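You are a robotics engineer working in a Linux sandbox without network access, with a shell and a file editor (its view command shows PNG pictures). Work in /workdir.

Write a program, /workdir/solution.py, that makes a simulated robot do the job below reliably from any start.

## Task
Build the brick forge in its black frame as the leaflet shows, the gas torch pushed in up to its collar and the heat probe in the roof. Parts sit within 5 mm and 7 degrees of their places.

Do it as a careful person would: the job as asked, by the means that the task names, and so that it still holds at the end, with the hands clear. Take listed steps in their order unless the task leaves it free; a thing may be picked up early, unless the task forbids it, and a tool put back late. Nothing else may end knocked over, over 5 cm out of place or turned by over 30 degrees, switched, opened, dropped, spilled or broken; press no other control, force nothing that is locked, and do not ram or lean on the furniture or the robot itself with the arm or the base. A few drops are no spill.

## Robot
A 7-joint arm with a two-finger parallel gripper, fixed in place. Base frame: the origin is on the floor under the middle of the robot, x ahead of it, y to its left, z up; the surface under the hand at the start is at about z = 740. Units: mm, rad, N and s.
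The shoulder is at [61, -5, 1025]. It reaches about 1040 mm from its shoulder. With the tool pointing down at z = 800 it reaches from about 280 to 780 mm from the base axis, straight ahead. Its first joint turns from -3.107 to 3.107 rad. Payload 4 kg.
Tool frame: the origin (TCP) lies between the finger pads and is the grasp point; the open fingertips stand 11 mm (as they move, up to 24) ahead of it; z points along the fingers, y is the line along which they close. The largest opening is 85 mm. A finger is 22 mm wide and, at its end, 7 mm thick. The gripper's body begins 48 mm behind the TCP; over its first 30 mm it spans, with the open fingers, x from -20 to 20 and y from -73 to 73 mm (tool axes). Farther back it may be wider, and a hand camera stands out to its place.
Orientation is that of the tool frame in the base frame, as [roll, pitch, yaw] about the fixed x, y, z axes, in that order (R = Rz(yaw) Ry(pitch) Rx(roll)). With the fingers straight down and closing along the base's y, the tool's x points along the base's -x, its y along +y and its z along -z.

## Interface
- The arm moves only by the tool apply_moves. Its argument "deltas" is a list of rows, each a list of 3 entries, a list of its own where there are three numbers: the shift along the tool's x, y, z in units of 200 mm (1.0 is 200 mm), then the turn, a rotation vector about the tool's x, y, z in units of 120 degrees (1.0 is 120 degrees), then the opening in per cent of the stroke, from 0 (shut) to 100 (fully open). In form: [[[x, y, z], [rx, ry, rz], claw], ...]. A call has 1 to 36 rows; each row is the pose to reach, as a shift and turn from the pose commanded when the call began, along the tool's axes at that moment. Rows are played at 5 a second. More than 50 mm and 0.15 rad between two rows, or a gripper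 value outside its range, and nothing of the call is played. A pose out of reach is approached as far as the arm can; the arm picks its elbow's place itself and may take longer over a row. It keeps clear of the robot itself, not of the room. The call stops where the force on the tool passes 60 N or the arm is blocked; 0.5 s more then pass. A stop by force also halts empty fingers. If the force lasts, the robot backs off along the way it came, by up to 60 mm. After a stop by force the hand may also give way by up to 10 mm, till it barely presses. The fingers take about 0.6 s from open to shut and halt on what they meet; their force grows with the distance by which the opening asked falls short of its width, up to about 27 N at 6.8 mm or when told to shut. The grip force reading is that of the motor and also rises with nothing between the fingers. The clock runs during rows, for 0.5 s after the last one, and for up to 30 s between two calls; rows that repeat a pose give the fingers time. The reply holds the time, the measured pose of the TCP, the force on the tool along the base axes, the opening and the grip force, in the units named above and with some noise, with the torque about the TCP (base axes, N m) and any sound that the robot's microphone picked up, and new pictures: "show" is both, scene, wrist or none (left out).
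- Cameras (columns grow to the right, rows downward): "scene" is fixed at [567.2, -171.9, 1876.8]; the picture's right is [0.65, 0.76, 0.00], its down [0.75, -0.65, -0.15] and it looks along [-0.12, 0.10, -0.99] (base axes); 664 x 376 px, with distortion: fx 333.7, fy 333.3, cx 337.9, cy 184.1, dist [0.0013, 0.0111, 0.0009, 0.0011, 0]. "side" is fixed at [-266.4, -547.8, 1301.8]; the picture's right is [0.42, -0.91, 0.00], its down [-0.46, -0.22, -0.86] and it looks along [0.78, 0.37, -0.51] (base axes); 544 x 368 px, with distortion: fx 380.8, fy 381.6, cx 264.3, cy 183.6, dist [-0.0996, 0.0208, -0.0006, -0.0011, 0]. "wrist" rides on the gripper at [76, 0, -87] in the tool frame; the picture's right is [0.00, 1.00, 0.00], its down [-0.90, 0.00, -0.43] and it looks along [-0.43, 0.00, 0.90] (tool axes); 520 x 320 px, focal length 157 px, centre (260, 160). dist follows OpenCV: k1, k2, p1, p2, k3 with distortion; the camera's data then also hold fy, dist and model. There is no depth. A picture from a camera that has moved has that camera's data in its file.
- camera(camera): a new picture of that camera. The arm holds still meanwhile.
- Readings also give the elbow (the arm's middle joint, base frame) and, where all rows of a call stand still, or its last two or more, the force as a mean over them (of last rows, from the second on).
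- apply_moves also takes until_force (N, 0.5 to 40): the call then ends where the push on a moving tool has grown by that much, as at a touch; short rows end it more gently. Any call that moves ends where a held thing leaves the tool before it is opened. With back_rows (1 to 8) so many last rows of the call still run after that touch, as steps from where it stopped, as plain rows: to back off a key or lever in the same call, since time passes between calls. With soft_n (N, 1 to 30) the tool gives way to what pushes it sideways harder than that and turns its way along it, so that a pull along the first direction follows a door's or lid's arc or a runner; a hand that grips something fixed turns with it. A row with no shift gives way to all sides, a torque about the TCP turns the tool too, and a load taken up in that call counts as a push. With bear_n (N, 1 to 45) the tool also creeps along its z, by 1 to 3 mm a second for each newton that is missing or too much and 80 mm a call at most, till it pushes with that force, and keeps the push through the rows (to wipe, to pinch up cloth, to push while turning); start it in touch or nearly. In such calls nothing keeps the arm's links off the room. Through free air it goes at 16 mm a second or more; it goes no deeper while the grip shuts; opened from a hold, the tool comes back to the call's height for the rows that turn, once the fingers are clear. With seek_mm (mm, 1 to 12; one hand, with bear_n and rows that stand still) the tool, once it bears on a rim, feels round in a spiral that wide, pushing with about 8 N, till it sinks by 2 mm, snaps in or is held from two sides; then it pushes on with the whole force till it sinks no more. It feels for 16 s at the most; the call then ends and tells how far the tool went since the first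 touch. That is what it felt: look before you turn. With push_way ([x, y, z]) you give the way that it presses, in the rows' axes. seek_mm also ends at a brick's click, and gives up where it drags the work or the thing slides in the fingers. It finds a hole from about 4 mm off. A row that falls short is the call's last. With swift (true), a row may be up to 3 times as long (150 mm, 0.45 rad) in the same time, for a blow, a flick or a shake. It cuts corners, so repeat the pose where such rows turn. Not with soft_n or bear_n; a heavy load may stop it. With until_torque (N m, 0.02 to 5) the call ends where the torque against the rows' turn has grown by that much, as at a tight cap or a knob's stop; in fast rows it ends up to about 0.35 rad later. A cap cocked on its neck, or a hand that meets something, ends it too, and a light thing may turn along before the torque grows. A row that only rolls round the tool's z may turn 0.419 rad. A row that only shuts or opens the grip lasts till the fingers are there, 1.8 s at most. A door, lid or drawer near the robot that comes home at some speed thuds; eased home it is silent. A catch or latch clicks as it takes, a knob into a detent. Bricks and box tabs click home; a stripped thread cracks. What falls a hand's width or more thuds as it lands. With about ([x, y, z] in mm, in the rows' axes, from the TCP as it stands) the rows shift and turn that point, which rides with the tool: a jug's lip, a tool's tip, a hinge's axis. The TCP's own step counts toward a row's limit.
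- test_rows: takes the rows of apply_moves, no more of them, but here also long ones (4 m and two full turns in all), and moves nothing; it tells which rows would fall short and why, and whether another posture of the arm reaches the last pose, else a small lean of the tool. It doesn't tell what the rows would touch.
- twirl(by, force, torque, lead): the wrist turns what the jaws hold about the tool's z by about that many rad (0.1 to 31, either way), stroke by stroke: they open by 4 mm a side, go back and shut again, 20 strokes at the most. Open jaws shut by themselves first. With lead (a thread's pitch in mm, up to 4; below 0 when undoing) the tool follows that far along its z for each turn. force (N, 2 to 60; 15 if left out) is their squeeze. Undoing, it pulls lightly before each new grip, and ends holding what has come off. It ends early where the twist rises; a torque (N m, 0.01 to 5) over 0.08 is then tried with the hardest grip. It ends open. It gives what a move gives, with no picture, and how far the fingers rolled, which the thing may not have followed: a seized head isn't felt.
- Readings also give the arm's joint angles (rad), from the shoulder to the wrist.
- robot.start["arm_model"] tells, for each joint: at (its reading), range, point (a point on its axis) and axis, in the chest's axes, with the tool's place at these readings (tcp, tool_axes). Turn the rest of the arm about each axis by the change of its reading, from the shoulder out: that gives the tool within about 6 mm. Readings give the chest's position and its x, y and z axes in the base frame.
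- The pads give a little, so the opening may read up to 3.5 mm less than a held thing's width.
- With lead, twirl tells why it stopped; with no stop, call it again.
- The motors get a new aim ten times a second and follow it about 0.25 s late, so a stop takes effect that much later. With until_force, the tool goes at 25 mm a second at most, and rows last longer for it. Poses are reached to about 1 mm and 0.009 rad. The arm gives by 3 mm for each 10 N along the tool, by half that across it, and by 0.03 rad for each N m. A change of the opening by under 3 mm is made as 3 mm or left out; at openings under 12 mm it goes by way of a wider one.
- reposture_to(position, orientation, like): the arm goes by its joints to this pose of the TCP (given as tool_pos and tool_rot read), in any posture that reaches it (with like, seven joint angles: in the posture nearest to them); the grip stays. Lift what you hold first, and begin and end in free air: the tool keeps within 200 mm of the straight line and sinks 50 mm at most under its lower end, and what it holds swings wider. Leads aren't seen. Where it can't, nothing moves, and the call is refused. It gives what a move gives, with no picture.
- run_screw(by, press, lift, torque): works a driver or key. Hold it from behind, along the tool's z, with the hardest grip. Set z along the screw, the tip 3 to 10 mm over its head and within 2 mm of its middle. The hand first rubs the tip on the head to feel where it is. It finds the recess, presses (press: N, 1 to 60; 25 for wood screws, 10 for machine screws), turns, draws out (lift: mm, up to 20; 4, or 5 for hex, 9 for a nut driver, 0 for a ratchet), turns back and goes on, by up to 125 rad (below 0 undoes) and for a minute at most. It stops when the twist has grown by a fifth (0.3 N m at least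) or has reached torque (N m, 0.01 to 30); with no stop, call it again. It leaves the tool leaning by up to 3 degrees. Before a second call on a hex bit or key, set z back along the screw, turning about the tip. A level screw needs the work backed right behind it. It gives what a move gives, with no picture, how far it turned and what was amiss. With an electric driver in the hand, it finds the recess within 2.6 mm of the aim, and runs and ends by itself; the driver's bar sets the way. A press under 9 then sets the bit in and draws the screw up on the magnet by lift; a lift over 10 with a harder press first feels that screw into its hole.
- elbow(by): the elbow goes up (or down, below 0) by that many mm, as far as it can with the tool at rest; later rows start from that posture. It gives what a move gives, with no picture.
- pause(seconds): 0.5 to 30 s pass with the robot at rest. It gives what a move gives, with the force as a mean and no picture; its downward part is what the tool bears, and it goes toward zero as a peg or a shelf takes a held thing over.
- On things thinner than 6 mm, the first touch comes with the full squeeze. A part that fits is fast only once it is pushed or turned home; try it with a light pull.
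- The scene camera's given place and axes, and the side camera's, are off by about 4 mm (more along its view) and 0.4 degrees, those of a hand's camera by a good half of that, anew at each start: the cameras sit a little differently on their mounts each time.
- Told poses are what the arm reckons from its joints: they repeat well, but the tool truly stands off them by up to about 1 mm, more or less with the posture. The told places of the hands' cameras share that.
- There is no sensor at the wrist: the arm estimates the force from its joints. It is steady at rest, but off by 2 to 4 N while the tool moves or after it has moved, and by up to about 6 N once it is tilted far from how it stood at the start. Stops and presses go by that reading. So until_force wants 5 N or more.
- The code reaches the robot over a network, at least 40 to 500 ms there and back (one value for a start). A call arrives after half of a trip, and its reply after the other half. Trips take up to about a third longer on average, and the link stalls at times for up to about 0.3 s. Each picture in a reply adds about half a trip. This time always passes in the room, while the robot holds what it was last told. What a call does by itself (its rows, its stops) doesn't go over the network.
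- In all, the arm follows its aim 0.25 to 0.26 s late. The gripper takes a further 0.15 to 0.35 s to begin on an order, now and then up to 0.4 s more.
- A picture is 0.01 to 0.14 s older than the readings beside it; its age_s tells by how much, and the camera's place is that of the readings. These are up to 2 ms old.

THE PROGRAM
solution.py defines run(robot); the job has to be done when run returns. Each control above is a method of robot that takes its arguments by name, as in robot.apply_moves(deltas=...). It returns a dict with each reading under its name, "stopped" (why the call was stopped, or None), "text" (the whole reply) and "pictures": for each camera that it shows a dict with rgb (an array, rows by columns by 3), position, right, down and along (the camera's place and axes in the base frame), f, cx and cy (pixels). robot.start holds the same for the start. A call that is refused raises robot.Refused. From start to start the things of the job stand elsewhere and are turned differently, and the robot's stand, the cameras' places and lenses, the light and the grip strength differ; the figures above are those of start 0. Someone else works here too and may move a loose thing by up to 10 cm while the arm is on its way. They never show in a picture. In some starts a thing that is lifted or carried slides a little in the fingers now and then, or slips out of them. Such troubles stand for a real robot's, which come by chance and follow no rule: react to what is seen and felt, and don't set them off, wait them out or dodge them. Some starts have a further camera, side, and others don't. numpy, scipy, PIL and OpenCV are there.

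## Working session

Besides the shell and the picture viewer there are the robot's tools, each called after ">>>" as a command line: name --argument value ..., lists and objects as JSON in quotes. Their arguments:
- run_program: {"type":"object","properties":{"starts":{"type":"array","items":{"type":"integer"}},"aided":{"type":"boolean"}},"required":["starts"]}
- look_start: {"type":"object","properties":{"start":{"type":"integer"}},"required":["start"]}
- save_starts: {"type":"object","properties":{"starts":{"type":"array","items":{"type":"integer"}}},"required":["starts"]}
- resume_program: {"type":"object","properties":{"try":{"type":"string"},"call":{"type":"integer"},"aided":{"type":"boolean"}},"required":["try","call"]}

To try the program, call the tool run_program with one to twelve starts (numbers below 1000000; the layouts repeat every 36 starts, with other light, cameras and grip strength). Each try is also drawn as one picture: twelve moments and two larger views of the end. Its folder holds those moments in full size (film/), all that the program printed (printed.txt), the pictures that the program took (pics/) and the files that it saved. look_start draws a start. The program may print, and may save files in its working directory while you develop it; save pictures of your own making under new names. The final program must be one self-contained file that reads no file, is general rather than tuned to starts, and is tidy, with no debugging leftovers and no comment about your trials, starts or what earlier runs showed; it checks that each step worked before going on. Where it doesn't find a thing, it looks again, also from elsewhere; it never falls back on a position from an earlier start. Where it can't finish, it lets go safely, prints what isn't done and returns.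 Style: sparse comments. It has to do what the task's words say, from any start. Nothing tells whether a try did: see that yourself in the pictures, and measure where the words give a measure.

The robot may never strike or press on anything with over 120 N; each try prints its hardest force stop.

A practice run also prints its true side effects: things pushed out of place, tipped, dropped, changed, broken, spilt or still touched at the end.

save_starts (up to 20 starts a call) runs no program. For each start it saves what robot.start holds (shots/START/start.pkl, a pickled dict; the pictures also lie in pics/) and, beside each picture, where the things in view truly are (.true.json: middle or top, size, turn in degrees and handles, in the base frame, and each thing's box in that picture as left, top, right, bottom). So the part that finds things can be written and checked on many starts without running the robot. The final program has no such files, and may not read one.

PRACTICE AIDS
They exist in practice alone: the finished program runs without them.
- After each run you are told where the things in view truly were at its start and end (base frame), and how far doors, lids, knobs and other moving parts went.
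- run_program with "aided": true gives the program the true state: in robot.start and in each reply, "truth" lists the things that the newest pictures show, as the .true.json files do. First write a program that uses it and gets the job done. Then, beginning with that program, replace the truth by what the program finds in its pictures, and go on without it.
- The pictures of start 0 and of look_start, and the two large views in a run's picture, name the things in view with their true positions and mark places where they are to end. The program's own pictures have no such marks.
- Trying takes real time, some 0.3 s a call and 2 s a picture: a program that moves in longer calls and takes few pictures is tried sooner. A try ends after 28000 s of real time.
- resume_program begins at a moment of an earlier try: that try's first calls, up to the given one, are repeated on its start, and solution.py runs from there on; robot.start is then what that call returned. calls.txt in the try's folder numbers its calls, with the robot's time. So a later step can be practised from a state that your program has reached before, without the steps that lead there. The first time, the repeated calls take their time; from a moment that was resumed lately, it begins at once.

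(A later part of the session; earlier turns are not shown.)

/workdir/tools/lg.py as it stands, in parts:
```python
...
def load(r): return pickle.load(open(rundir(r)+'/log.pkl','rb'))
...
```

>>> run_program --starts '[10824,10825,10826,10827,10828,10829,10830,10831,10832,10833,10834,10835]' --aided false

```text
start 10824: the program ran to its end; ended at 1068 s after 479 calls; force stops 0; side effects: none; picture: runs/052_start10824/film.png
truly, at the start (base frame, mm): hearth slab middle [630.0, 293.0, 751.0], turned -79.0 degrees; plain wall brick middle [440.0, 195.0, 778.0], turned -85.0 degrees; drilled wall brick middle [477.0, 467.0, 778.0], turned -87.0 degrees; back brick middle [494.0, -66.0, 770.0], turned 159.0 degrees; roof brick middle [436.0, 289.0, 756.0], turned 162.0 degrees; door brick middle [712.0, -281.0, 781.0], turned -50.0 degrees; roof brick middle [399.0, -41.0, 756.0], turned 82.0 degrees; door brick middle [385.0, -273.0, 781.0], turned 170.0 degrees; drilled roof brick middle [661.0, -176.0, 766.0], turned -85.0 degrees; gas torch middle [597.0, 66.0, 778.0], turned 100.0 degrees; heat probe middle [748.0, 123.0, 750.0], turned 27.0 degrees
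truly, at the end (base frame, mm): hearth slab middle [575.0, 110.0, 765.0], turned -90.0 degrees; plain wall brick middle [576.0, 155.0, 798.0], turned 90.0 degrees; drilled wall brick middle [575.0, 65.0, 798.0], turned 90.0 degrees; back brick middle [636.0, 109.0, 806.0], turned 90.0 degrees; roof brick middle [628.0, 111.0, 852.0], turned 90.0 degrees; door brick middle [478.0, 68.0, 795.0], turned -90.0 degrees; roof brick middle [522.0, 110.0, 852.0], turned 90.0 degrees; door brick middle [477.0, 151.0, 795.0], turned -90.0 degrees; drilled roof brick middle [575.0, 111.0, 862.0], turned -90.0 degrees; gas torch middle [576.0, -11.0, 798.0], turned -90.0 degrees; heat probe middle [575.0, 110.0, 868.0], turned -23.0 degrees; leaflet middle [901.0, 134.0, 873.0], turned -88.0 degrees
hearth slab: the gas torch has slipped out of the fingers
front roof brick: the fingers met something on their way to the roof brick
right door: the door brick has slipped out of the fingers
the forge is built

start 10825: the program ran to its end; ended at 670 s after 332 calls; force stops 0; side effects: none; picture: runs/052_start10825/film.png
truly, at the start (base frame, mm): hearth slab middle [380.0, 362.0, 751.0], turned -1.0 degrees; plain wall brick middle [703.0, 300.0, 778.0], turned 70.0 degrees; drilled wall brick middle [658.0, 435.0, 778.0], turned -179.0 degrees; back brick middle [722.0, 120.0, 770.0], turned -179.0 degrees; roof brick middle [523.0, 429.0, 756.0], turned -60.0 degrees; door brick middle [397.0, 183.0, 781.0], turned 15.0 degrees; roof brick middle [437.0, -186.0, 756.0], turned 117.0 degrees; door brick middle [392.0, 86.0, 781.0], turned -129.0 degrees; drilled roof brick middle [724.0, -174.0, 766.0], turned -90.0 degrees; gas torch middle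 [612.0, -265.0, 759.0], turned -72.0 degrees; heat probe middle [468.0, 0.0, 750.0], turned -135.0 degrees
truly, at the end (base frame, mm): hearth slab middle [576.0, 110.0, 765.0], turned 90.0 degrees; plain wall brick middle [576.0, 156.0, 798.0], turned 90.0 degrees; drilled wall brick middle [576.0, 65.0, 798.0], turned -90.0 degrees; back brick middle [636.0, 111.0, 806.0], turned -90.0 degrees; roof brick middle [628.0, 110.0, 852.0], turned 90.0 degrees; door brick middle [479.0, 151.0, 795.0], turned 90.0 degrees; roof brick middle [522.0, 110.0, 852.0], turned -90.0 degrees; door brick middle [478.0, 70.0, 795.0], turned 90.0 degrees; drilled roof brick middle [575.0, 110.0, 862.0], turned 90.0 degrees; gas torch middle [575.0, -11.0, 798.0], turned -90.0 degrees; heat probe middle [574.0, 111.0, 868.0], turned -147.0 degrees; leaflet middle [901.0, 36.0, 873.0], turned -92.0 degrees
the forge is built

start 10826: the program ran to its end; ended at 705 s after 317 calls; force stops 0; side effects: none; picture: runs/052_start10826/film.png
truly, at the start (base frame, mm): hearth slab middle [403.0, 536.0, 751.0], turned 93.0 degrees; plain wall brick middle [246.0, 441.0, 778.0], turned -100.0 degrees; drilled wall brick middle [311.0, 714.0, 778.0], turned 16.0 degrees; back brick middle [269.0, 284.0, 770.0], turned -65.0 degrees; roof brick middle [164.0, 574.0, 756.0], turned 24.0 degrees; door brick middle [472.0, 175.0, 781.0], turned -106.0 degrees; roof brick middle [603.0, 11.0, 756.0], turned 107.0 degrees; door brick middle [363.0, 216.0, 781.0], turned 155.0 degrees; drilled roof brick middle [789.0, 162.0, 766.0], turned -32.0 degrees; gas torch middle [657.0, 225.0, 759.0], turned 49.0 degrees; heat probe middle [499.0, 81.0, 750.0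], turned -56.0 degrees
truly, at the end (base frame, mm): hearth slab middle [471.0, 344.0, 765.0], turned 135.0 degrees; plain wall brick middle [439.0, 376.0, 798.0], turned -45.0 degrees; drilled wall brick middle [502.0, 312.0, 798.0], turned 135.0 degrees; back brick middle [513.0, 387.0, 806.0], turned 135.0 degrees; roof brick middle [432.0, 306.0, 852.0], turned -45.0 degrees; door brick middle [430.0, 247.0, 795.0], turned 135.0 degrees; roof brick middle [507.0, 380.0, 852.0], turned -45.0 degrees; door brick middle [373.0, 304.0, 795.0], turned 135.0 degrees; drilled roof brick middle [469.0, 343.0, 862.0], turned -45.0 degrees; gas torch middle [555.0, 258.0, 798.0], turned -45.0 degrees; heat probe middle [469.0, 344.0, 868.0], turned 175.0 degrees; leaflet middle [655.0, 573.0, 873.0], turned -49.0 degrees
the forge is built

start 10827: the program ran to its end; ended at 699 s after 356 calls; force stops 0; side effects: none; picture: runs/052_start10827/film.png
truly, at the start (base frame, mm): hearth slab middle [713.0, -79.0, 751.0], turned -100.0 degrees; plain wall brick middle [444.0, 69.0, 778.0], turned 52.0 degrees; drilled wall brick middle [718.0, 150.0, 778.0], turned -28.0 degrees; back brick middle [464.0, -343.0, 770.0], turned -111.0 degrees; roof brick middle [424.0, 206.0, 756.0], turned 163.0 degrees; door brick middle [567.0, -30.0, 781.0], turned 87.0 degrees; roof brick middle [436.0, -433.0, 756.0], turned 7.0 degrees; door brick middle [451.0, -30.0, 781.0], turned -78.0 degrees; drilled roof brick middle [704.0, -452.0, 766.0], turned -154.0 degrees; gas torch middle [545.0, -515.0, 776.0], turned -90.0 degrees; heat probe middle [553.0, -325.0, 753.0], turned 111.0 degrees
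truly, at the end (base frame, mm): hearth slab middle [576.0, -190.0, 765.0], turned -90.0 degrees; plain wall brick middle [575.0, -145.0, 798.0], turned 90.0 degrees; drilled wall brick middle [576.0, -235.0, 798.0], turned 90.0 degrees; back brick middle [636.0, -189.0, 806.0], turned -90.0 degrees; roof brick middle [522.0, -190.0, 852.0], turned -90.0 degrees; door brick middle [478.0, -230.0, 795.0], turned -90.0 degrees; roof brick middle [628.0, -189.0, 852.0], turned -90.0 degrees; door brick middle [478.0, -149.0, 795.0], turned 89.0 degrees; drilled roof brick middle [576.0, -190.0, 862.0], turned 90.0 degrees; gas torch middle [575.0, -311.0, 798.0], turned -90.0 degrees; heat probe middle [576.0, -190.0, 868.0], turned 147.0 degrees; leaflet middle [909.0, -210.0, 873.0], turned -90.0 degrees
the forge is built

start 10828: the program ran to its end; ended at 636 s after 320 calls; force stops 0; side effects: none; picture: runs/052_start10828/film.png
truly, at the start (base frame, mm): hearth slab middle [569.0, 255.0, 751.0], turned 87.0 degrees; plain wall brick middle [721.0, 372.0, 778.0], turned -110.0 degrees; drilled wall brick middle [481.0, 531.0, 778.0], turned 100.0 degrees; back brick middle [613.0, 527.0, 770.0], turned 76.0 degrees; roof brick middle [430.0, 411.0, 756.0], turned -133.0 degrees; door brick middle [619.0, -196.0, 781.0], turned -17.0 degrees; roof brick middle [461.0, -252.0, 756.0], turned 121.0 degrees; door brick middle [400.0, -5.0, 781.0], turned -45.0 degrees; drilled roof brick middle [712.0, -217.0, 766.0], turned -65.0 degrees; gas torch middle [724.0, 67.0, 759.0], turned 89.0 degrees; heat probe middle [673.0, 162.0, 750.0], turned 167.0 degrees
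truly, at the end (base frame, mm): hearth slab middle [576.0, 110.0, 765.0], turned 90.0 degrees; plain wall brick middle [576.0, 156.0, 798.0], turned -90.0 degrees; drilled wall brick middle [574.0, 65.0, 798.0], turned -90.0 degrees; back brick middle [636.0, 111.0, 806.0], turned 90.0 degrees; roof brick middle [628.0, 110.0, 852.0], turned -90.0 degrees; door brick middle [479.0, 70.0, 795.0], turned 90.0 degrees; roof brick middle [523.0, 110.0, 852.0], turned 90.0 degrees; door brick middle [479.0, 151.0, 795.0], turned 90.0 degrees; drilled roof brick middle [576.0, 111.0, 862.0], turned -90.0 degrees; gas torch middle [574.0, -11.0, 798.0], turned -90.0 degrees; heat probe middle [575.0, 110.0, 868.0], turned -6.0 degrees; leaflet middle [896.0, 67.0, 873.0], turned -96.0 degrees
the forge is built

start 10829: the program ran to its end; ended at 1026 s after 557 calls; force stops 0; side effects: none; picture: runs/052_start10829/film.png
truly, at the start (base frame, mm): hearth slab middle [623.0, 524.0, 751.0], turned -128.0 degrees; plain wall brick middle [533.0, 293.0, 778.0], turned -98.0 degrees; drilled wall brick middle [570.0, 390.0, 778.0], turned 74.0 degrees; back brick middle [278.0, 69.0, 770.0], turned 107.0 degrees; roof brick middle [404.0, 559.0, 756.0], turned 66.0 degrees; door brick middle [278.0, 154.0, 781.0], turned -145.0 degrees; roof brick middle [360.0, -49.0, 756.0], turned 112.0 degrees; door brick middle [399.0, 309.0, 781.0], turned 111.0 degrees; drilled roof brick middle [578.0, -120.0, 766.0], turned 175.0 degrees; gas torch middle [445.0, -165.0, 776.0], turned -90.0 degrees; heat probe middle [632.0, 194.0, 750.0], turned 76.0 degrees; leaflet middle [809.0, 140.0, 873.0], turned -90.0 degrees
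truly, at the end (base frame, mm): hearth slab middle [475.0, 160.0, 765.0], turned 90.0 degrees; plain wall brick middle [475.0, 206.0, 798.0], turned -90.0 degrees; drilled wall brick middle [476.0, 115.0, 798.0], turned 90.0 degrees; back brick middle [536.0, 160.0, 806.0], turned -90.0 degrees; roof brick middle [422.0, 160.0, 852.0], turned -90.0 degrees; door brick middle [378.0, 119.0, 795.0], turned -90.0 degrees; roof brick middle [528.0, 160.0, 852.0], turned -90.0 degrees; door brick middle [379.0, 200.0, 795.0], turned -90.0 degrees; drilled roof brick middle [475.0, 160.0, 862.0], turned 90.0 degrees; gas torch middle [476.0, 39.0, 798.0], turned -90.0 degrees; heat probe middle [475.0, 161.0, 868.0], turned 31.0 degrees; leaflet middle [809.0, 140.0, 873.0], turned -90.0 degrees
hearth slab: the hearth slab has slipped out of the fingers
drilled wall: the wall brick has slipped out of the fingers
back roof brick: the roof brick has slipped out of the fingers
the forge is built

start 10830: the program ran to its end; ended at 632 s after 350 calls; force stops 0; side effects: none; picture: runs/052_start10830/film.png
truly, at the start (base frame, mm): hearth slab middle [563.0, 337.0, 751.0], turned -80.0 degrees; plain wall brick middle [337.0, 246.0, 778.0], turned -170.0 degrees; drilled wall brick middle [371.0, 498.0, 778.0], turned -19.0 degrees; back brick middle [658.0, 264.0, 770.0], turned -176.0 degrees; roof brick middle [599.0, 488.0, 756.0], turned -144.0 degrees; door brick middle [670.0, 39.0, 781.0], turned -166.0 degrees; roof brick middle [364.0, -62.0, 756.0], turned -83.0 degrees; door brick middle [328.0, 111.0, 781.0], turned 5.0 degrees; drilled roof brick middle [650.0, -90.0, 766.0], turned 40.0 degrees; gas torch middle [441.0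, -261.0, 759.0], turned -158.0 degrees; heat probe middle [672.0, 123.0, 750.0], turned 105.0 degrees; leaflet middle [849.0, 129.0, 873.0], turned -88.0 degrees
truly, at the end (base frame, mm): hearth slab middle [526.0, 160.0, 765.0], turned -90.0 degrees; plain wall brick middle [526.0, 206.0, 798.0], turned -90.0 degrees; drilled wall brick middle [525.0, 115.0, 798.0], turned -90.0 degrees; back brick middle [585.0, 160.0, 806.0], turned 90.0 degrees; roof brick middle [472.0, 161.0, 852.0], turned 90.0 degrees; door brick middle [429.0, 120.0, 795.0], turned -90.0 degrees; roof brick middle [578.0, 160.0, 852.0], turned -90.0 degrees; door brick middle [429.0, 201.0, 795.0], turned 90.0 degrees; drilled roof brick middle [525.0, 161.0, 862.0], turned 90.0 degrees; gas torch middle [525.0, 39.0, 798.0], turned -90.0 degrees; heat probe middle [525.0, 161.0, 868.0], turned 35.0 degrees; leaflet middle [849.0, 129.0, 873.0], turned -88.0 degrees
the forge is built

start 10831: the program ran to its end; ended at 1070 s after 611 calls; force stops 0; side effects: none; picture: runs/052_start10831/film.png
truly, at the start (base frame, mm): hearth slab middle [707.0, 252.0, 751.0], turned -118.0 degrees; plain wall brick middle [469.0, 306.0, 778.0], turned -104.0 degrees; drilled wall brick middle [710.0, 411.0, 778.0], turned 111.0 degrees; back brick middle [505.0, -43.0, 770.0], turned 8.0 degrees; roof brick middle [474.0, 507.0, 756.0], turned 64.0 degrees; door brick middle [699.0, 142.0, 781.0], turned 94.0 degrees; roof brick middle [416.0, -233.0, 756.0], turned 26.0 degrees; door brick middle [714.0, 48.0, 781.0], turned 92.0 degrees; drilled roof brick middle [612.0, -206.0, 766.0], turned 81.0 degrees; gas torch middle [719.0, -248.0, 759.0], turned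 75.0 degrees; heat probe middle [588.0, 150.0, 771.0], turned -9.0 degrees
truly, at the end (base frame, mm): hearth slab middle [576.0, 110.0, 765.0], turned -90.0 degrees; plain wall brick middle [576.0, 155.0, 798.0], turned -90.0 degrees; drilled wall brick middle [574.0, 65.0, 798.0], turned 90.0 degrees; back brick middle [636.0, 110.0, 806.0], turned -90.0 degrees; roof brick middle [522.0, 111.0, 852.0], turned 90.0 degrees; door brick middle [478.0, 151.0, 795.0], turned -90.0 degrees; roof brick middle [628.0, 110.0, 852.0], turned -90.0 degrees; door brick middle [479.0, 70.0, 795.0], turned 90.0 degrees; drilled roof brick middle [575.0, 111.0, 862.0], turned 90.0 degrees; gas torch middle [574.0, -11.0, 798.0], turned -89.0 degrees; heat probe middle [574.0, 110.0, 868.0], turned 56.0 degrees; leaflet middle [910.0, 171.0, 873.0], turned -89.0 degrees
drilled wall: the wall brick has slipped out of the fingers
back roof brick: the roof brick has slipped out of the fingers
gas torch: the gas torch has slipped out of the fingers
heat probe: the heat probe has slipped out of the fingers
heat probe: the heat probe has slipped out of the fingers
the forge is built

start 10832: the program ran to its end; ended at 653 s after 359 calls; force stops 0; side effects: none; picture: runs/052_start10832/film.png
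truly, at the start (base frame, mm): hearth slab middle [610.0, 307.0, 751.0], turned 65.0 degrees; plain wall brick middle [435.0, 255.0, 778.0], turned 100.0 degrees; drilled wall brick middle [599.0, 492.0, 778.0], turned 127.0 degrees; back brick middle [337.0, 177.0, 770.0], turned -26.0 degrees; roof brick middle [410.0, 516.0, 756.0], turned 56.0 degrees; door brick middle [664.0, 144.0, 781.0], turned -122.0 degrees; roof brick middle [700.0, -73.0, 756.0], turned -12.0 degrees; door brick middle [661.0, 52.0, 781.0], turned 163.0 degrees; drilled roof brick middle [614.0, -203.0, 766.0], turned -57.0 degrees; gas torch middle [332.0, -156.0, 759.0], turned -115.0 degrees; heat probe middle [422.0, -206.0, 750.0], turned 156.0 degrees
truly, at the end (base frame, mm): hearth slab middle [526.0, 160.0, 765.0], turned 90.0 degrees; plain wall brick middle [526.0, 206.0, 798.0], turned -90.0 degrees; drilled wall brick middle [526.0, 115.0, 798.0], turned 90.0 degrees; back brick middle [586.0, 160.0, 806.0], turned 90.0 degrees; roof brick middle [473.0, 161.0, 852.0], turned 90.0 degrees; door brick middle [429.0, 201.0, 795.0], turned 90.0 degrees; roof brick middle [578.0, 160.0, 852.0], turned 90.0 degrees; door brick middle [429.0, 119.0, 795.0], turned 90.0 degrees; drilled roof brick middle [525.0, 160.0, 862.0], turned 90.0 degrees; gas torch middle [525.0, 39.0, 798.0], turned -91.0 degrees; heat probe middle [526.0, 160.0, 868.0], turned -1.0 degrees; leaflet middle [848.0, 197.0, 873.0], turned -87.0 degrees
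drilled roof brick: the fingers did not close on the drilled roof brick
the forge is built

start 10833: the program ran to its end; ended at 648 s after 356 calls; force stops 0; side effects: none; picture: runs/052_start10833/film.png
truly, at the start (base frame, mm): hearth slab middle [618.0, -85.0, 751.0], turned 178.0 degrees; plain wall brick middle [654.0, -236.0, 778.0], turned -61.0 degrees; drilled wall brick middle [751.0, 82.0, 778.0], turned 27.0 degrees; back brick middle [418.0, -23.0, 770.0], turned -56.0 degrees; roof brick middle [567.0, 84.0, 756.0], turned 99.0 degrees; door brick middle [105.0, -343.0, 781.0], turned -75.0 degrees; roof brick middle [246.0, -258.0, 756.0], turned 93.0 degrees; door brick middle [343.0, -55.0, 781.0], turned 114.0 degrees; drilled roof brick middle [343.0, -516.0, 766.0], turned 114.0 degrees; gas torch middle [436.0, -372.0, 759.0], turned -40.0 degrees; heat probe middle [451.0, -88.0, 750.0], turned 41.0 degrees
truly, at the end (base frame, mm): hearth slab middle [450.0, -223.0, 765.0], turned -135.0 degrees; plain wall brick middle [482.0, -191.0, 798.0], turned 45.0 degrees; drilled wall brick middle [417.0, -255.0, 798.0], turned 45.0 degrees; back brick middle [491.0, -265.0, 806.0], turned -135.0 degrees; roof brick middle [413.0, -186.0, 852.0], turned 45.0 degrees; door brick middle [352.0, -183.0, 795.0], turned -135.0 degrees; roof brick middle [487.0, -260.0, 852.0], turned -135.0 degrees; door brick middle [410.0, -126.0, 795.0], turned -135.0 degrees; drilled roof brick middle [450.0, -223.0, 862.0], turned -135.0 degrees; gas torch middle [364.0, -309.0, 798.0], turned -135.0 degrees; heat probe middle [449.0, -223.0, 868.0], turned -22.0 degrees; leaflet middle [647.0, -497.0, 873.0], turned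 -135.0 degrees
the forge is built

start 10834: the program ran to its end; ended at 803 s after 411 calls; force stops 0; side effects: none; picture: runs/052_start10834/film.png
truly, at the start (base frame, mm): hearth slab middle [512.0, 413.0, 751.0], turned -97.0 degrees; plain wall brick middle [427.0, 595.0, 778.0], turned 86.0 degrees; drilled wall brick middle [618.0, 653.0, 778.0], turned -112.0 degrees; back brick middle [591.0, 509.0, 770.0], turned 159.0 degrees; roof brick middle [298.0, 483.0, 756.0], turned 104.0 degrees; door brick middle [362.0, 173.0, 781.0], turned 78.0 degrees; roof brick middle [545.0, -145.0, 756.0], turned -5.0 degrees; door brick middle [654.0, 1.0, 781.0], turned 35.0 degrees; drilled roof brick middle [631.0, 242.0, 766.0], turned -129.0 degrees; gas torch middle [495.0, -11.0, 763.0], turned -134.0 degrees; heat probe middle [288.0, 171.0, 750.0], turned 1.0 degrees
truly, at the end (base frame, mm): hearth slab middle [476.0, 261.0, 765.0], turned 90.0 degrees; plain wall brick middle [476.0, 306.0, 798.0], turned -90.0 degrees; drilled wall brick middle [475.0, 215.0, 798.0], turned 90.0 degrees; back brick middle [536.0, 261.0, 806.0], turned -89.0 degrees; roof brick middle [528.0, 261.0, 852.0], turned 90.0 degrees; door brick middle [379.0, 300.0, 795.0], turned 90.0 degrees; roof brick middle [422.0, 260.0, 852.0], turned 90.0 degrees; door brick middle [379.0, 219.0, 795.0], turned 90.0 degrees; drilled roof brick middle [475.0, 261.0, 862.0], turned -90.0 degrees; gas torch middle [475.0, 138.0, 798.0], turned -90.0 degrees; heat probe middle [474.0, 261.0, 868.0], turned -125.0 degrees; leaflet middle [809.0, 240.0, 873.0], turned -90.0 degrees
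drilled wall: something new lies near the wall brick
drilled wall: the wall brick has slipped out of the fingers
the forge is built

start 10835: the program ran to its end; ended at 768 s after 424 calls; force stops 0; side effects: none; picture: runs/052_start10835/film.png
truly, at the start (base frame, mm): hearth slab middle [454.0, 384.0, 751.0], turned 7.0 degrees; plain wall brick middle [593.0, 470.0, 778.0], turned -110.0 degrees; drilled wall brick middle [598.0, 618.0, 778.0], turned -2.0 degrees; back brick middle [654.0, 340.0, 770.0], turned 163.0 degrees; roof brick middle [556.0, 347.0, 756.0], turned 99.0 degrees; door brick middle [814.0, -60.0, 781.0], turned 103.0 degrees; roof brick middle [472.0, -194.0, 756.0], turned -156.0 degrees; door brick middle [817.0, 0.0, 781.0], turned 97.0 degrees; drilled roof brick middle [489.0, 34.0, 766.0], turned 73.0 degrees; gas torch middle [663.0, -168.0, 759.0], turned 30.0 degrees; heat probe middle [734.0, -37.0, 750.0], turned -83.0 degrees
truly, at the end (base frame, mm): hearth slab middle [626.0, 211.0, 765.0], turned 90.0 degrees; plain wall brick middle [624.0, 255.0, 798.0], turned -90.0 degrees; drilled wall brick middle [626.0, 165.0, 798.0], turned -90.0 degrees; back brick middle [686.0, 211.0, 806.0], turned 90.0 degrees; roof brick middle [678.0, 211.0, 852.0], turned 90.0 degrees; door brick middle [528.0, 171.0, 795.0], turned 90.0 degrees; roof brick middle [573.0, 210.0, 852.0], turned -90.0 degrees; door brick middle [528.0, 252.0, 795.0], turned 90.0 degrees; drilled roof brick middle [626.0, 210.0, 862.0], turned 90.0 degrees; gas torch middle [625.0, 89.0, 798.0], turned -91.0 degrees; heat probe middle [625.0, 211.0, 868.0], turned 172.0 degrees; leaflet middle [885.0, 286.0, 873.0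], turned -76.0 degrees
hearth slab: the hearth slab has slipped out of the fingers
plain wall: the wall brick has slipped out of the fingers
left door: something new lies near the door brick
the forge is built
```

View /workdir/runs/052_start10835/film.png

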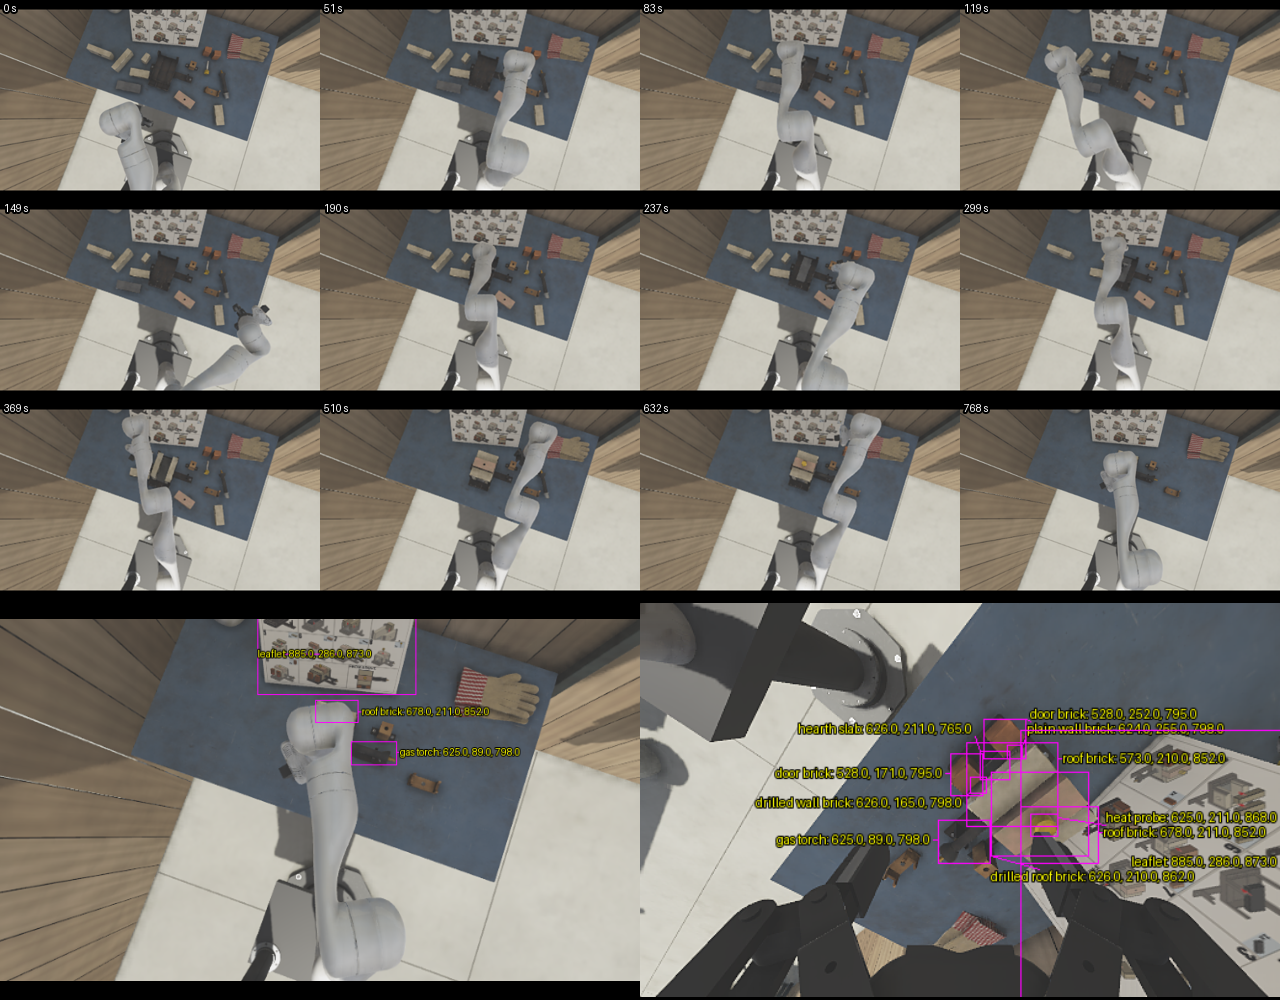

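```bash
cd /workdir; cp solution.py /tmp/final_052.py; cp -r src /tmp/src_052; ls runs/052_start10835; ls shots/35/pics 2>/dev/null; python3 - <<'EOF'
import json,glob
for f in glob.glob('/workdir/shots/35/pics/*.true.json'):
    d=json.load(open(f))
    t=d if isinstance(d,list) else d.get('things',d)
    print(f,[x for x in t if 'leaf' in str(x)][:1])
EOF
```

```text
calls.txt
film
film.png
pics
printed.txt
solution.py
000_scene.json
000_scene.png
000_scene.true.json
000_side.json
000_side.png
000_side.true.json
000_wrist.json
000_wrist.png
000_wrist.true.json
/workdir/shots/35/pics/000_wrist.true.json []
/workdir/shots/35/pics/000_side.true.json []
/workdir/shots/35/pics/000_scene.true.json []
```

>>> run_program --starts '[14400,14401,14402,14403,14404,14405,14406,14407,14408,14409,14410,14411]' --aided false

```text
start 14400: the program ran to its end; ended at 659 s after 348 calls; force stops 0; side effects: none; picture: runs/053_start14400/film.png
truly, at the start (base frame, mm): hearth slab middle [733.0, -150.0, 751.0], turned 93.0 degrees; plain wall brick middle [535.0, -14.0, 778.0], turned -84.0 degrees; drilled wall brick middle [739.0, 125.0, 778.0], turned 141.0 degrees; back brick middle [416.0, -110.0, 770.0], turned 17.0 degrees; roof brick middle [789.0, 25.0, 756.0], turned 55.0 degrees; door brick middle [248.0, -266.0, 781.0], turned 133.0 degrees; roof brick middle [198.0, -391.0, 756.0], turned -123.0 degrees; door brick middle [309.0, -223.0, 781.0], turned -25.0 degrees; drilled roof brick middle [426.0, -471.0, 766.0], turned -108.0 degrees; gas torch middle [389.0, -312.0, 759.0], turned 78.0 degrees; heat probe middle [662.0, -235.0, 750.0], turned 154.0 degrees
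truly, at the end (base frame, mm): hearth slab middle [556.0, -188.0, 765.0], turned 45.0 degrees; plain wall brick middle [588.0, -155.0, 798.0], turned 45.0 degrees; drilled wall brick middle [523.0, -220.0, 798.0], turned -135.0 degrees; back brick middle [598.0, -230.0, 806.0], turned 45.0 degrees; roof brick middle [593.0, -225.0, 852.0], turned 45.0 degrees; door brick middle [458.0, -148.0, 795.0], turned 45.0 degrees; roof brick middle [519.0, -150.0, 852.0], turned -135.0 degrees; door brick middle [516.0, -91.0, 795.0], turned -135.0 degrees; drilled roof brick middle [556.0, -188.0, 862.0], turned -135.0 degrees; gas torch middle [469.0, -273.0, 798.0], turned -135.0 degrees; heat probe middle [556.0, -189.0, 868.0], turned 90.0 degrees; leaflet middle [748.0, -473.0, 873.0], turned -136.0 degrees
the forge is built

start 14401: the program ran to its end; ended at 979 s after 480 calls; force stops 0; side effects: none; picture: runs/053_start14401/film.png
truly, at the start (base frame, mm): hearth slab middle [392.0, 302.0, 751.0], turned -84.0 degrees; plain wall brick middle [676.0, 149.0, 778.0], turned 172.0 degrees; drilled wall brick middle [642.0, 516.0, 778.0], turned 58.0 degrees; back brick middle [365.0, -68.0, 770.0], turned -166.0 degrees; roof brick middle [440.0, 482.0, 756.0], turned 52.0 degrees; door brick middle [338.0, 194.0, 781.0], turned -91.0 degrees; roof brick middle [555.0, -249.0, 756.0], turned 89.0 degrees; door brick middle [452.0, 28.0, 781.0], turned -126.0 degrees; drilled roof brick middle [622.0, -100.0, 766.0], turned -27.0 degrees; gas torch middle [495.0, -165.0, 776.0], turned -90.0 degrees; heat probe middle [689.0, -220.0, 750.0], turned 19.0 degrees
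truly, at the end (base frame, mm): hearth slab middle [525.0, 161.0, 765.0], turned 90.0 degrees; plain wall brick middle [525.0, 205.0, 798.0], turned -90.0 degrees; drilled wall brick middle [526.0, 117.0, 798.0], turned -90.0 degrees; back brick middle [586.0, 161.0, 806.0], turned -90.0 degrees; roof brick middle [578.0, 160.0, 852.0], turned -90.0 degrees; door brick middle [428.0, 202.0, 795.0], turned 90.0 degrees; roof brick middle [473.0, 161.0, 852.0], turned -89.0 degrees; door brick middle [428.0, 120.0, 795.0], turned 90.0 degrees; drilled roof brick middle [526.0, 160.0, 862.0], turned -90.0 degrees; gas torch middle [525.0, 39.0, 798.0], turned -91.0 degrees; heat probe middle [526.0, 161.0, 868.0], turned 68.0 degrees; leaflet middle [829.0, 107.0, 873.0], turned -90.0 degrees
drilled roof brick: the drilled roof brick has slipped out of the fingers
gas torch: the gas torch has slipped out of the fingers
the forge is built

start 14402: the program ran to its end; ended at 693 s after 339 calls; force stops 0; side effects: none; picture: runs/053_start14402/film.png
truly, at the start (base frame, mm): hearth slab middle [377.0, 134.0, 751.0], turned -3.0 degrees; plain wall brick middle [445.0, 354.0, 778.0], turned -178.0 degrees; drilled wall brick middle [559.0, 372.0, 778.0], turned 72.0 degrees; back brick middle [485.0, 229.0, 770.0], turned -119.0 degrees; roof brick middle [614.0, 512.0, 756.0], turned 87.0 degrees; door brick middle [643.0, 220.0, 781.0], turned -115.0 degrees; roof brick middle [440.0, -263.0, 756.0], turned -45.0 degrees; door brick middle [660.0, -172.0, 781.0], turned -142.0 degrees; drilled roof brick middle [687.0, -304.0, 766.0], turned 175.0 degrees; gas torch middle [545.0, -215.0, 776.0], turned -90.0 degrees; heat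 probe middle [721.0, 12.0, 750.0], turned -170.0 degrees
truly, at the end (base frame, mm): hearth slab middle [576.0, 110.0, 765.0], turned 90.0 degrees; plain wall brick middle [575.0, 156.0, 798.0], turned -90.0 degrees; drilled wall brick middle [576.0, 65.0, 798.0], turned 90.0 degrees; back brick middle [636.0, 110.0, 806.0], turned 90.0 degrees; roof brick middle [628.0, 111.0, 852.0], turned -90.0 degrees; door brick middle [479.0, 151.0, 795.0], turned -90.0 degrees; roof brick middle [523.0, 110.0, 852.0], turned -90.0 degrees; door brick middle [479.0, 70.0, 795.0], turned 90.0 degrees; drilled roof brick middle [576.0, 111.0, 862.0], turned 90.0 degrees; gas torch middle [576.0, -11.0, 798.0], turned -90.0 degrees; heat probe middle [575.0, 112.0, 868.0], turned 174.0 degrees; leaflet middle [887.0, 59.0, 873.0], turned -89.0 degrees
the forge is built

start 14403: the program ran to its end; ended at 979 s after 482 calls; force stops 0; side effects: none; picture: runs/053_start14403/film.png
truly, at the start (base frame, mm): hearth slab middle [554.0, 402.0, 751.0], turned -69.0 degrees; plain wall brick middle [732.0, 499.0, 778.0], turned 26.0 degrees; drilled wall brick middle [609.0, 555.0, 778.0], turned 2.0 degrees; back brick middle [701.0, 350.0, 770.0], turned 132.0 degrees; roof brick middle [469.0, 568.0, 756.0], turned -135.0 degrees; door brick middle [382.0, -68.0, 781.0], turned 143.0 degrees; roof brick middle [486.0, -206.0, 756.0], turned 124.0 degrees; door brick middle [538.0, 140.0, 781.0], turned -92.0 degrees; drilled roof brick middle [616.0, -4.0, 766.0], turned -25.0 degrees; gas torch middle [753.0, 130.0, 759.0], turned 82.0 degrees; heat probe middle [682.0, 174.0, 750.0], turned 31.0 degrees
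truly, at the end (base frame, mm): hearth slab middle [575.0, 260.0, 765.0], turned -90.0 degrees; plain wall brick middle [576.0, 306.0, 798.0], turned -90.0 degrees; drilled wall brick middle [575.0, 215.0, 798.0], turned 90.0 degrees; back brick middle [635.0, 260.0, 806.0], turned -90.0 degrees; roof brick middle [628.0, 260.0, 852.0], turned 90.0 degrees; door brick middle [477.0, 301.0, 795.0], turned -90.0 degrees; roof brick middle [522.0, 260.0, 852.0], turned 90.0 degrees; door brick middle [478.0, 220.0, 795.0], turned -90.0 degrees; drilled roof brick middle [575.0, 261.0, 862.0], turned 90.0 degrees; gas torch middle [575.0, 138.0, 798.0], turned -90.0 degrees; heat probe middle [574.0, 261.0, 868.0], turned -169.0 degrees
drilled wall: the wall brick has slipped out of the fingers
gas torch: the door brick has slipped out of the fingers
heat probe: no free way for the arm
the forge is built

start 14404: the program ran to its end; ended at 613 s after 324 calls; force stops 0; side effects: none; picture: runs/053_start14404/film.png
truly, at the start (base frame, mm): hearth slab middle [681.0, 116.0, 751.0], turned -4.0 degrees; plain wall brick middle [447.0, 470.0, 778.0], turned 65.0 degrees; drilled wall brick middle [521.0, 257.0, 778.0], turned -122.0 degrees; back brick middle [333.0, 132.0, 770.0], turned -55.0 degrees; roof brick middle [358.0, 266.0, 756.0], turned -21.0 degrees; door brick middle [349.0, -168.0, 781.0], turned -48.0 degrees; roof brick middle [384.0, -355.0, 756.0], turned 75.0 degrees; door brick middle [354.0, 26.0, 781.0], turned 148.0 degrees; drilled roof brick middle [676.0, -177.0, 766.0], turned -108.0 degrees; gas torch middle [477.0, -93.0, 761.0], turned 37.0 degrees; heat probe middle [487.0, 167.0, 750.0], turned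 -96.0 degrees
truly, at the end (base frame, mm): hearth slab middle [526.0, 60.0, 765.0], turned 90.0 degrees; plain wall brick middle [526.0, 106.0, 798.0], turned 90.0 degrees; drilled wall brick middle [524.0, 15.0, 798.0], turned -90.0 degrees; back brick middle [586.0, 61.0, 806.0], turned -90.0 degrees; roof brick middle [578.0, 60.0, 852.0], turned -90.0 degrees; door brick middle [428.0, 19.0, 795.0], turned 90.0 degrees; roof brick middle [472.0, 60.0, 852.0], turned -90.0 degrees; door brick middle [429.0, 100.0, 795.0], turned -91.0 degrees; drilled roof brick middle [525.0, 59.0, 862.0], turned -90.0 degrees; gas torch middle [525.0, -62.0, 798.0], turned -90.0 degrees; heat probe middle [524.0, 58.0, 868.0], turned -9.0 degrees; leaflet middle [847.0, 83.0, 873.0], turned -94.0 degrees
the forge is built

start 14405: the program ran to its end; ended at 1064 s after 554 calls; force stops 0; side effects: none; picture: runs/053_start14405/film.png
truly, at the start (base frame, mm): hearth slab middle [304.0, 58.0, 751.0], turned 19.0 degrees; plain wall brick middle [515.0, 507.0, 778.0], turned 97.0 degrees; drilled wall brick middle [479.0, 322.0, 778.0], turned -75.0 degrees; back brick middle [603.0, 235.0, 770.0], turned -17.0 degrees; roof brick middle [341.0, 481.0, 756.0], turned 69.0 degrees; door brick middle [595.0, 169.0, 781.0], turned 25.0 degrees; roof brick middle [325.0, -304.0, 756.0], turned 18.0 degrees; door brick middle [290.0, -180.0, 781.0], turned 68.0 degrees; drilled roof brick middle [334.0, -72.0, 766.0], turned -4.0 degrees; gas torch middle [445.0, -215.0, 776.0], turned -90.0 degrees; heat probe middle [580.0, -193.0, 750.0], turned 48.0 degrees; leaflet middle [777.0, 148.0, 873.0], turned -93.0 degrees
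truly, at the end (base frame, mm): hearth slab middle [476.0, 110.0, 765.0], turned 90.0 degrees; plain wall brick middle [476.0, 155.0, 798.0], turned -90.0 degrees; drilled wall brick middle [475.0, 65.0, 798.0], turned 90.0 degrees; back brick middle [536.0, 110.0, 806.0], turned 90.0 degrees; roof brick middle [528.0, 109.0, 852.0], turned -90.0 degrees; door brick middle [379.0, 150.0, 795.0], turned -90.0 degrees; roof brick middle [423.0, 109.0, 852.0], turned -90.0 degrees; door brick middle [379.0, 70.0, 795.0], turned -90.0 degrees; drilled roof brick middle [476.0, 110.0, 862.0], turned 90.0 degrees; gas torch middle [475.0, -11.0, 798.0], turned -90.0 degrees; heat probe middle [475.0, 110.0, 868.0], turned -175.0 degrees; leaflet middle [777.0, 148.0, 873.0], turned -93.0 degrees
back roof brick: the roof brick has slipped out of the fingers
left door: the door brick is not where it was
right door: the door brick has slipped out of the fingers
right door: the door brick has slipped out of the fingers
the forge is built

start 14406: the program ran to its end; ended at 1034 s after 505 calls; force stops 0; side effects: none; picture: runs/053_start14406/film.png
truly, at the start (base frame, mm): hearth slab middle [214.0, 725.0, 751.0], turned -65.0 degrees; plain wall brick middle [413.0, 575.0, 778.0], turned -13.0 degrees; drilled wall brick middle [304.0, 659.0, 778.0], turned -27.0 degrees; back brick middle [370.0, 189.0, 770.0], turned -37.0 degrees; roof brick middle [216.0, 505.0, 756.0], turned -85.0 degrees; door brick middle [268.0, 357.0, 781.0], turned 92.0 degrees; roof brick middle [667.0, -74.0, 756.0], turned -148.0 degrees; door brick middle [481.0, 59.0, 781.0], turned 1.0 degrees; drilled roof brick middle [605.0, 419.0, 766.0], turned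 119.0 degrees; gas torch middle [679.0, 92.0, 776.0], turned -45.0 degrees; heat probe middle [504.0, 164.0, 750.0], turned -71.0 degrees
truly, at the end (base frame, mm): hearth slab middle [471.0, 344.0, 765.0], turned 135.0 degrees; plain wall brick middle [440.0, 375.0, 798.0], turned -45.0 degrees; drilled wall brick middle [501.0, 313.0, 798.0], turned -45.0 degrees; back brick middle [513.0, 386.0, 806.0], turned -45.0 degrees; roof brick middle [508.0, 381.0, 852.0], turned 135.0 degrees; door brick middle [373.0, 304.0, 795.0], turned -45.0 degrees; roof brick middle [433.0, 307.0, 852.0], turned -45.0 degrees; door brick middle [431.0, 246.0, 795.0], turned 135.0 degrees; drilled roof brick middle [470.0, 344.0, 862.0], turned -45.0 degrees; gas torch middle [556.0, 257.0, 798.0], turned -45.0 degrees; heat probe middle [471.0, 344.0, 868.0], turned 3.0 degrees; leaflet middle [728.0, 543.0, 873.0], turned -47.0 degrees
back brick: the back brick has slipped out of the fingers
gas torch: the gas torch has slipped out of the fingers
gas torch: the gas torch has slipped out of the fingers
the forge is built

start 14407: the program ran to its end; ended at 754 s after 407 calls; force stops 0; side effects: none; picture: runs/053_start14407/film.png
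truly, at the start (base frame, mm): hearth slab middle [441.0, 545.0, 751.0], turned -92.0 degrees; plain wall brick middle [230.0, 430.0, 778.0], turned 125.0 degrees; drilled wall brick middle [318.0, 712.0, 778.0], turned -155.0 degrees; back brick middle [287.0, 366.0, 770.0], turned 151.0 degrees; roof brick middle [156.0, 591.0, 756.0], turned 40.0 degrees; door brick middle [407.0, 148.0, 781.0], turned 97.0 degrees; roof brick middle [582.0, 30.0, 756.0], turned -10.0 degrees; door brick middle [732.0, 30.0, 781.0], turned -132.0 degrees; drilled roof brick middle [762.0, 134.0, 766.0], turned 107.0 degrees; gas torch middle [302.0, 263.0, 759.0], turned 133.0 degrees; heat probe middle [514.0, 133.0, 750.0], turned -48.0 degrees
truly, at the end (base frame, mm): hearth slab middle [471.0, 344.0, 765.0], turned -45.0 degrees; plain wall brick middle [438.0, 375.0, 798.0], turned 135.0 degrees; drilled wall brick middle [501.0, 313.0, 798.0], turned -45.0 degrees; back brick middle [513.0, 387.0, 806.0], turned 135.0 degrees; roof brick middle [433.0, 306.0, 852.0], turned 135.0 degrees; door brick middle [373.0, 304.0, 795.0], turned 135.0 degrees; roof brick middle [508.0, 380.0, 852.0], turned 135.0 degrees; door brick middle [430.0, 247.0, 795.0], turned -45.0 degrees; drilled roof brick middle [470.0, 344.0, 862.0], turned 135.0 degrees; gas torch middle [555.0, 258.0, 798.0], turned -45.0 degrees; heat probe middle [469.0, 344.0, 868.0], turned 167.0 degrees; leaflet middle [678.0, 578.0, 873.0], turned -46.0 degrees
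gas torch: the gas torch has slipped out of the fingers
the forge is built

start 14408: the program ran to its end; ended at 819 s after 366 calls; force stops 0; side effects: none; picture: runs/053_start14408/film.png
truly, at the start (base frame, mm): hearth slab middle [622.0, 257.0, 751.0], turned 25.0 degrees; plain wall brick middle [609.0, 532.0, 778.0], turned -108.0 degrees; drilled wall brick middle [471.0, 442.0, 778.0], turned 94.0 degrees; back brick middle [404.0, 533.0, 770.0], turned -101.0 degrees; roof brick middle [324.0, 610.0, 756.0], turned -109.0 degrees; door brick middle [617.0, 76.0, 781.0], turned 141.0 degrees; roof brick middle [345.0, 155.0, 756.0], turned 141.0 degrees; door brick middle [302.0, 395.0, 781.0], turned 173.0 degrees; drilled roof brick middle [579.0, -112.0, 766.0], turned 151.0 degrees; gas torch middle [467.0, 4.0, 759.0], turned -172.0 degrees; heat probe middle [434.0, -120.0, 750.0], turned 122.0 degrees
truly, at the end (base frame, mm): hearth slab middle [475.0, 310.0, 765.0], turned -90.0 degrees; plain wall brick middle [475.0, 356.0, 798.0], turned -90.0 degrees; drilled wall brick middle [476.0, 267.0, 798.0], turned 90.0 degrees; back brick middle [535.0, 311.0, 806.0], turned 90.0 degrees; roof brick middle [422.0, 311.0, 852.0], turned -90.0 degrees; door brick middle [379.0, 270.0, 795.0], turned -90.0 degrees; roof brick middle [528.0, 310.0, 852.0], turned 90.0 degrees; door brick middle [378.0, 351.0, 795.0], turned -90.0 degrees; drilled roof brick middle [475.0, 311.0, 862.0], turned -90.0 degrees; gas torch middle [475.0, 190.0, 798.0], turned -90.0 degrees; heat probe middle [475.0, 311.0, 868.0], turned 170.0 degrees; leaflet middle [797.0, 265.0, 873.0], turned -91.0 degrees
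back roof brick: the fingers did not close on the roof brick
the forge is built

start 14409: the program ran to its end; ended at 1063 s after 567 calls; force stops 0; side effects: none; picture: runs/053_start14409/film.png
truly, at the start (base frame, mm): hearth slab middle [602.0, 383.0, 751.0], turned -92.0 degrees; plain wall brick middle [645.0, 496.0, 778.0], turned -114.0 degrees; drilled wall brick middle [594.0, 620.0, 778.0], turned -67.0 degrees; back brick middle [713.0, 225.0, 770.0], turned -163.0 degrees; roof brick middle [404.0, 422.0, 756.0], turned -82.0 degrees; door brick middle [405.0, 46.0, 781.0], turned 93.0 degrees; roof brick middle [423.0, -190.0, 756.0], turned 44.0 degrees; door brick middle [478.0, 330.0, 781.0], turned 153.0 degrees; drilled roof brick middle [728.0, 146.0, 766.0], turned -175.0 degrees; gas torch middle [548.0, 26.0, 759.0], turned -4.0 degrees; heat probe middle [498.0, 82.0, 750.0], turned 19.0 degrees
truly, at the end (base frame, mm): hearth slab middle [576.0, 210.0, 765.0], turned 90.0 degrees; plain wall brick middle [576.0, 255.0, 798.0], turned 90.0 degrees; drilled wall brick middle [576.0, 165.0, 798.0], turned 90.0 degrees; back brick middle [636.0, 210.0, 806.0], turned -90.0 degrees; roof brick middle [628.0, 210.0, 852.0], turned 90.0 degrees; door brick middle [478.0, 170.0, 795.0], turned 90.0 degrees; roof brick middle [523.0, 210.0, 852.0], turned -90.0 degrees; door brick middle [478.0, 251.0, 795.0], turned -90.0 degrees; drilled roof brick middle [575.0, 211.0, 862.0], turned -90.0 degrees; gas torch middle [575.0, 89.0, 798.0], turned -90.0 degrees; heat probe middle [575.0, 210.0, 868.0], turned 113.0 degrees
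plain wall: the wall brick has slipped out of the fingers
back roof brick: the roof brick has slipped out of the fingers
left door: the door brick has slipped out of the fingers
right door: the door brick has slipped out of the fingers
the forge is built

start 14410: the program ran to its end; ended at 1480 s after 773 calls; force stops 0; side effects: none; picture: runs/053_start14410/film.png
truly, at the start (base frame, mm): hearth slab middle [405.0, 267.0, 751.0], turned 98.0 degrees; plain wall brick middle [595.0, 257.0, 778.0], turned -57.0 degrees; drilled wall brick middle [524.0, 388.0, 778.0], turned 78.0 degrees; back brick middle [628.0, 155.0, 770.0], turned 4.0 degrees; roof brick middle [359.0, 499.0, 756.0], turned -56.0 degrees; door brick middle [287.0, 114.0, 781.0], turned -163.0 degrees; roof brick middle [350.0, -344.0, 756.0], turned 31.0 degrees; door brick middle [284.0, -175.0, 781.0], turned -144.0 degrees; drilled roof brick middle [537.0, -317.0, 766.0], turned 111.0 degrees; gas torch middle [392.0, -31.0, 759.0], turned 135.0 degrees; heat probe middle [464.0, -210.0, 754.0], turned -80.0 degrees
truly, at the end (base frame, mm): hearth slab middle [475.0, 110.0, 765.0], turned -90.0 degrees; plain wall brick middle [475.0, 156.0, 798.0], turned -90.0 degrees; drilled wall brick middle [475.0, 67.0, 798.0], turned 90.0 degrees; back brick middle [536.0, 111.0, 806.0], turned 90.0 degrees; roof brick middle [528.0, 110.0, 852.0], turned 90.0 degrees; door brick middle [378.0, 151.0, 795.0], turned -90.0 degrees; roof brick middle [422.0, 111.0, 852.0], turned 90.0 degrees; door brick middle [376.0, 69.0, 795.0], turned 90.0 degrees; drilled roof brick middle [475.0, 110.0, 862.0], turned -90.0 degrees; gas torch middle [475.0, -10.0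, 798.0], turned -90.0 degrees; heat probe middle [476.0, 109.0, 868.0], turned 124.0 degrees; leaflet middle [793.0, 26.0, 873.0], turned -87.0 degrees
heat probe: the fingers met something on their way to the heat probe
heat probe: the fingers met something on their way to the heat probe
heat probe: the fingers met something on their way to the heat probe
heat probe: the fingers met something on their way to the heat probe
heat probe: the fingers met something on their way to the heat probe
heat probe: the heat probe has slipped out of the fingers
heat probe: the heat probe is not where it was
heat probe: the heat probe has slipped out of the fingers
heat probe: the heat probe has slipped out of the fingers
heat probe: the heat probe has slipped out of the fingers
the forge is built

start 14411: the program ran to its end; ended at 769 s after 404 calls; force stops 0; side effects: none; picture: runs/053_start14411/film.png
truly, at the start (base frame, mm): hearth slab middle [404.0, 208.0, 751.0], turned 19.0 degrees; plain wall brick middle [673.0, 288.0, 778.0], turned -34.0 degrees; drilled wall brick middle [670.0, 427.0, 778.0], turned 80.0 degrees; back brick middle [391.0, 74.0, 770.0], turned 163.0 degrees; roof brick middle [486.0, 377.0, 756.0], turned -93.0 degrees; door brick middle [655.0, -131.0, 781.0], turned 58.0 degrees; roof brick middle [391.0, -285.0, 756.0], turned -108.0 degrees; door brick middle [736.0, -156.0, 781.0], turned 150.0 degrees; drilled roof brick middle [725.0, 74.0, 766.0], turned -86.0 degrees; gas torch middle [491.0, -229.0, 759.0], turned -79.0 degrees; heat probe middle [740.0, -42.0, 750.0], turned -57.0 degrees
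truly, at the end (base frame, mm): hearth slab middle [576.0, 110.0, 765.0], turned -90.0 degrees; plain wall brick middle [575.0, 156.0, 798.0], turned 90.0 degrees; drilled wall brick middle [576.0, 66.0, 798.0], turned 90.0 degrees; back brick middle [636.0, 112.0, 806.0], turned 90.0 degrees; roof brick middle [628.0, 111.0, 852.0], turned -90.0 degrees; door brick middle [479.0, 150.0, 795.0], turned 90.0 degrees; roof brick middle [523.0, 111.0, 852.0], turned 90.0 degrees; door brick middle [479.0, 70.0, 795.0], turned 90.0 degrees; drilled roof brick middle [576.0, 111.0, 862.0], turned -90.0 degrees; gas torch middle [576.0, -11.0, 798.0], turned -90.0 degrees; heat probe middle [576.0, 111.0, 868.0], turned 10.0 degrees; leaflet middle [890.0, 83.0, 873.0], turned -90.0 degrees
hearth slab: the fingers met something on their way to the hearth slab
heat probe: something new lies near the heat probe
the forge is built
```

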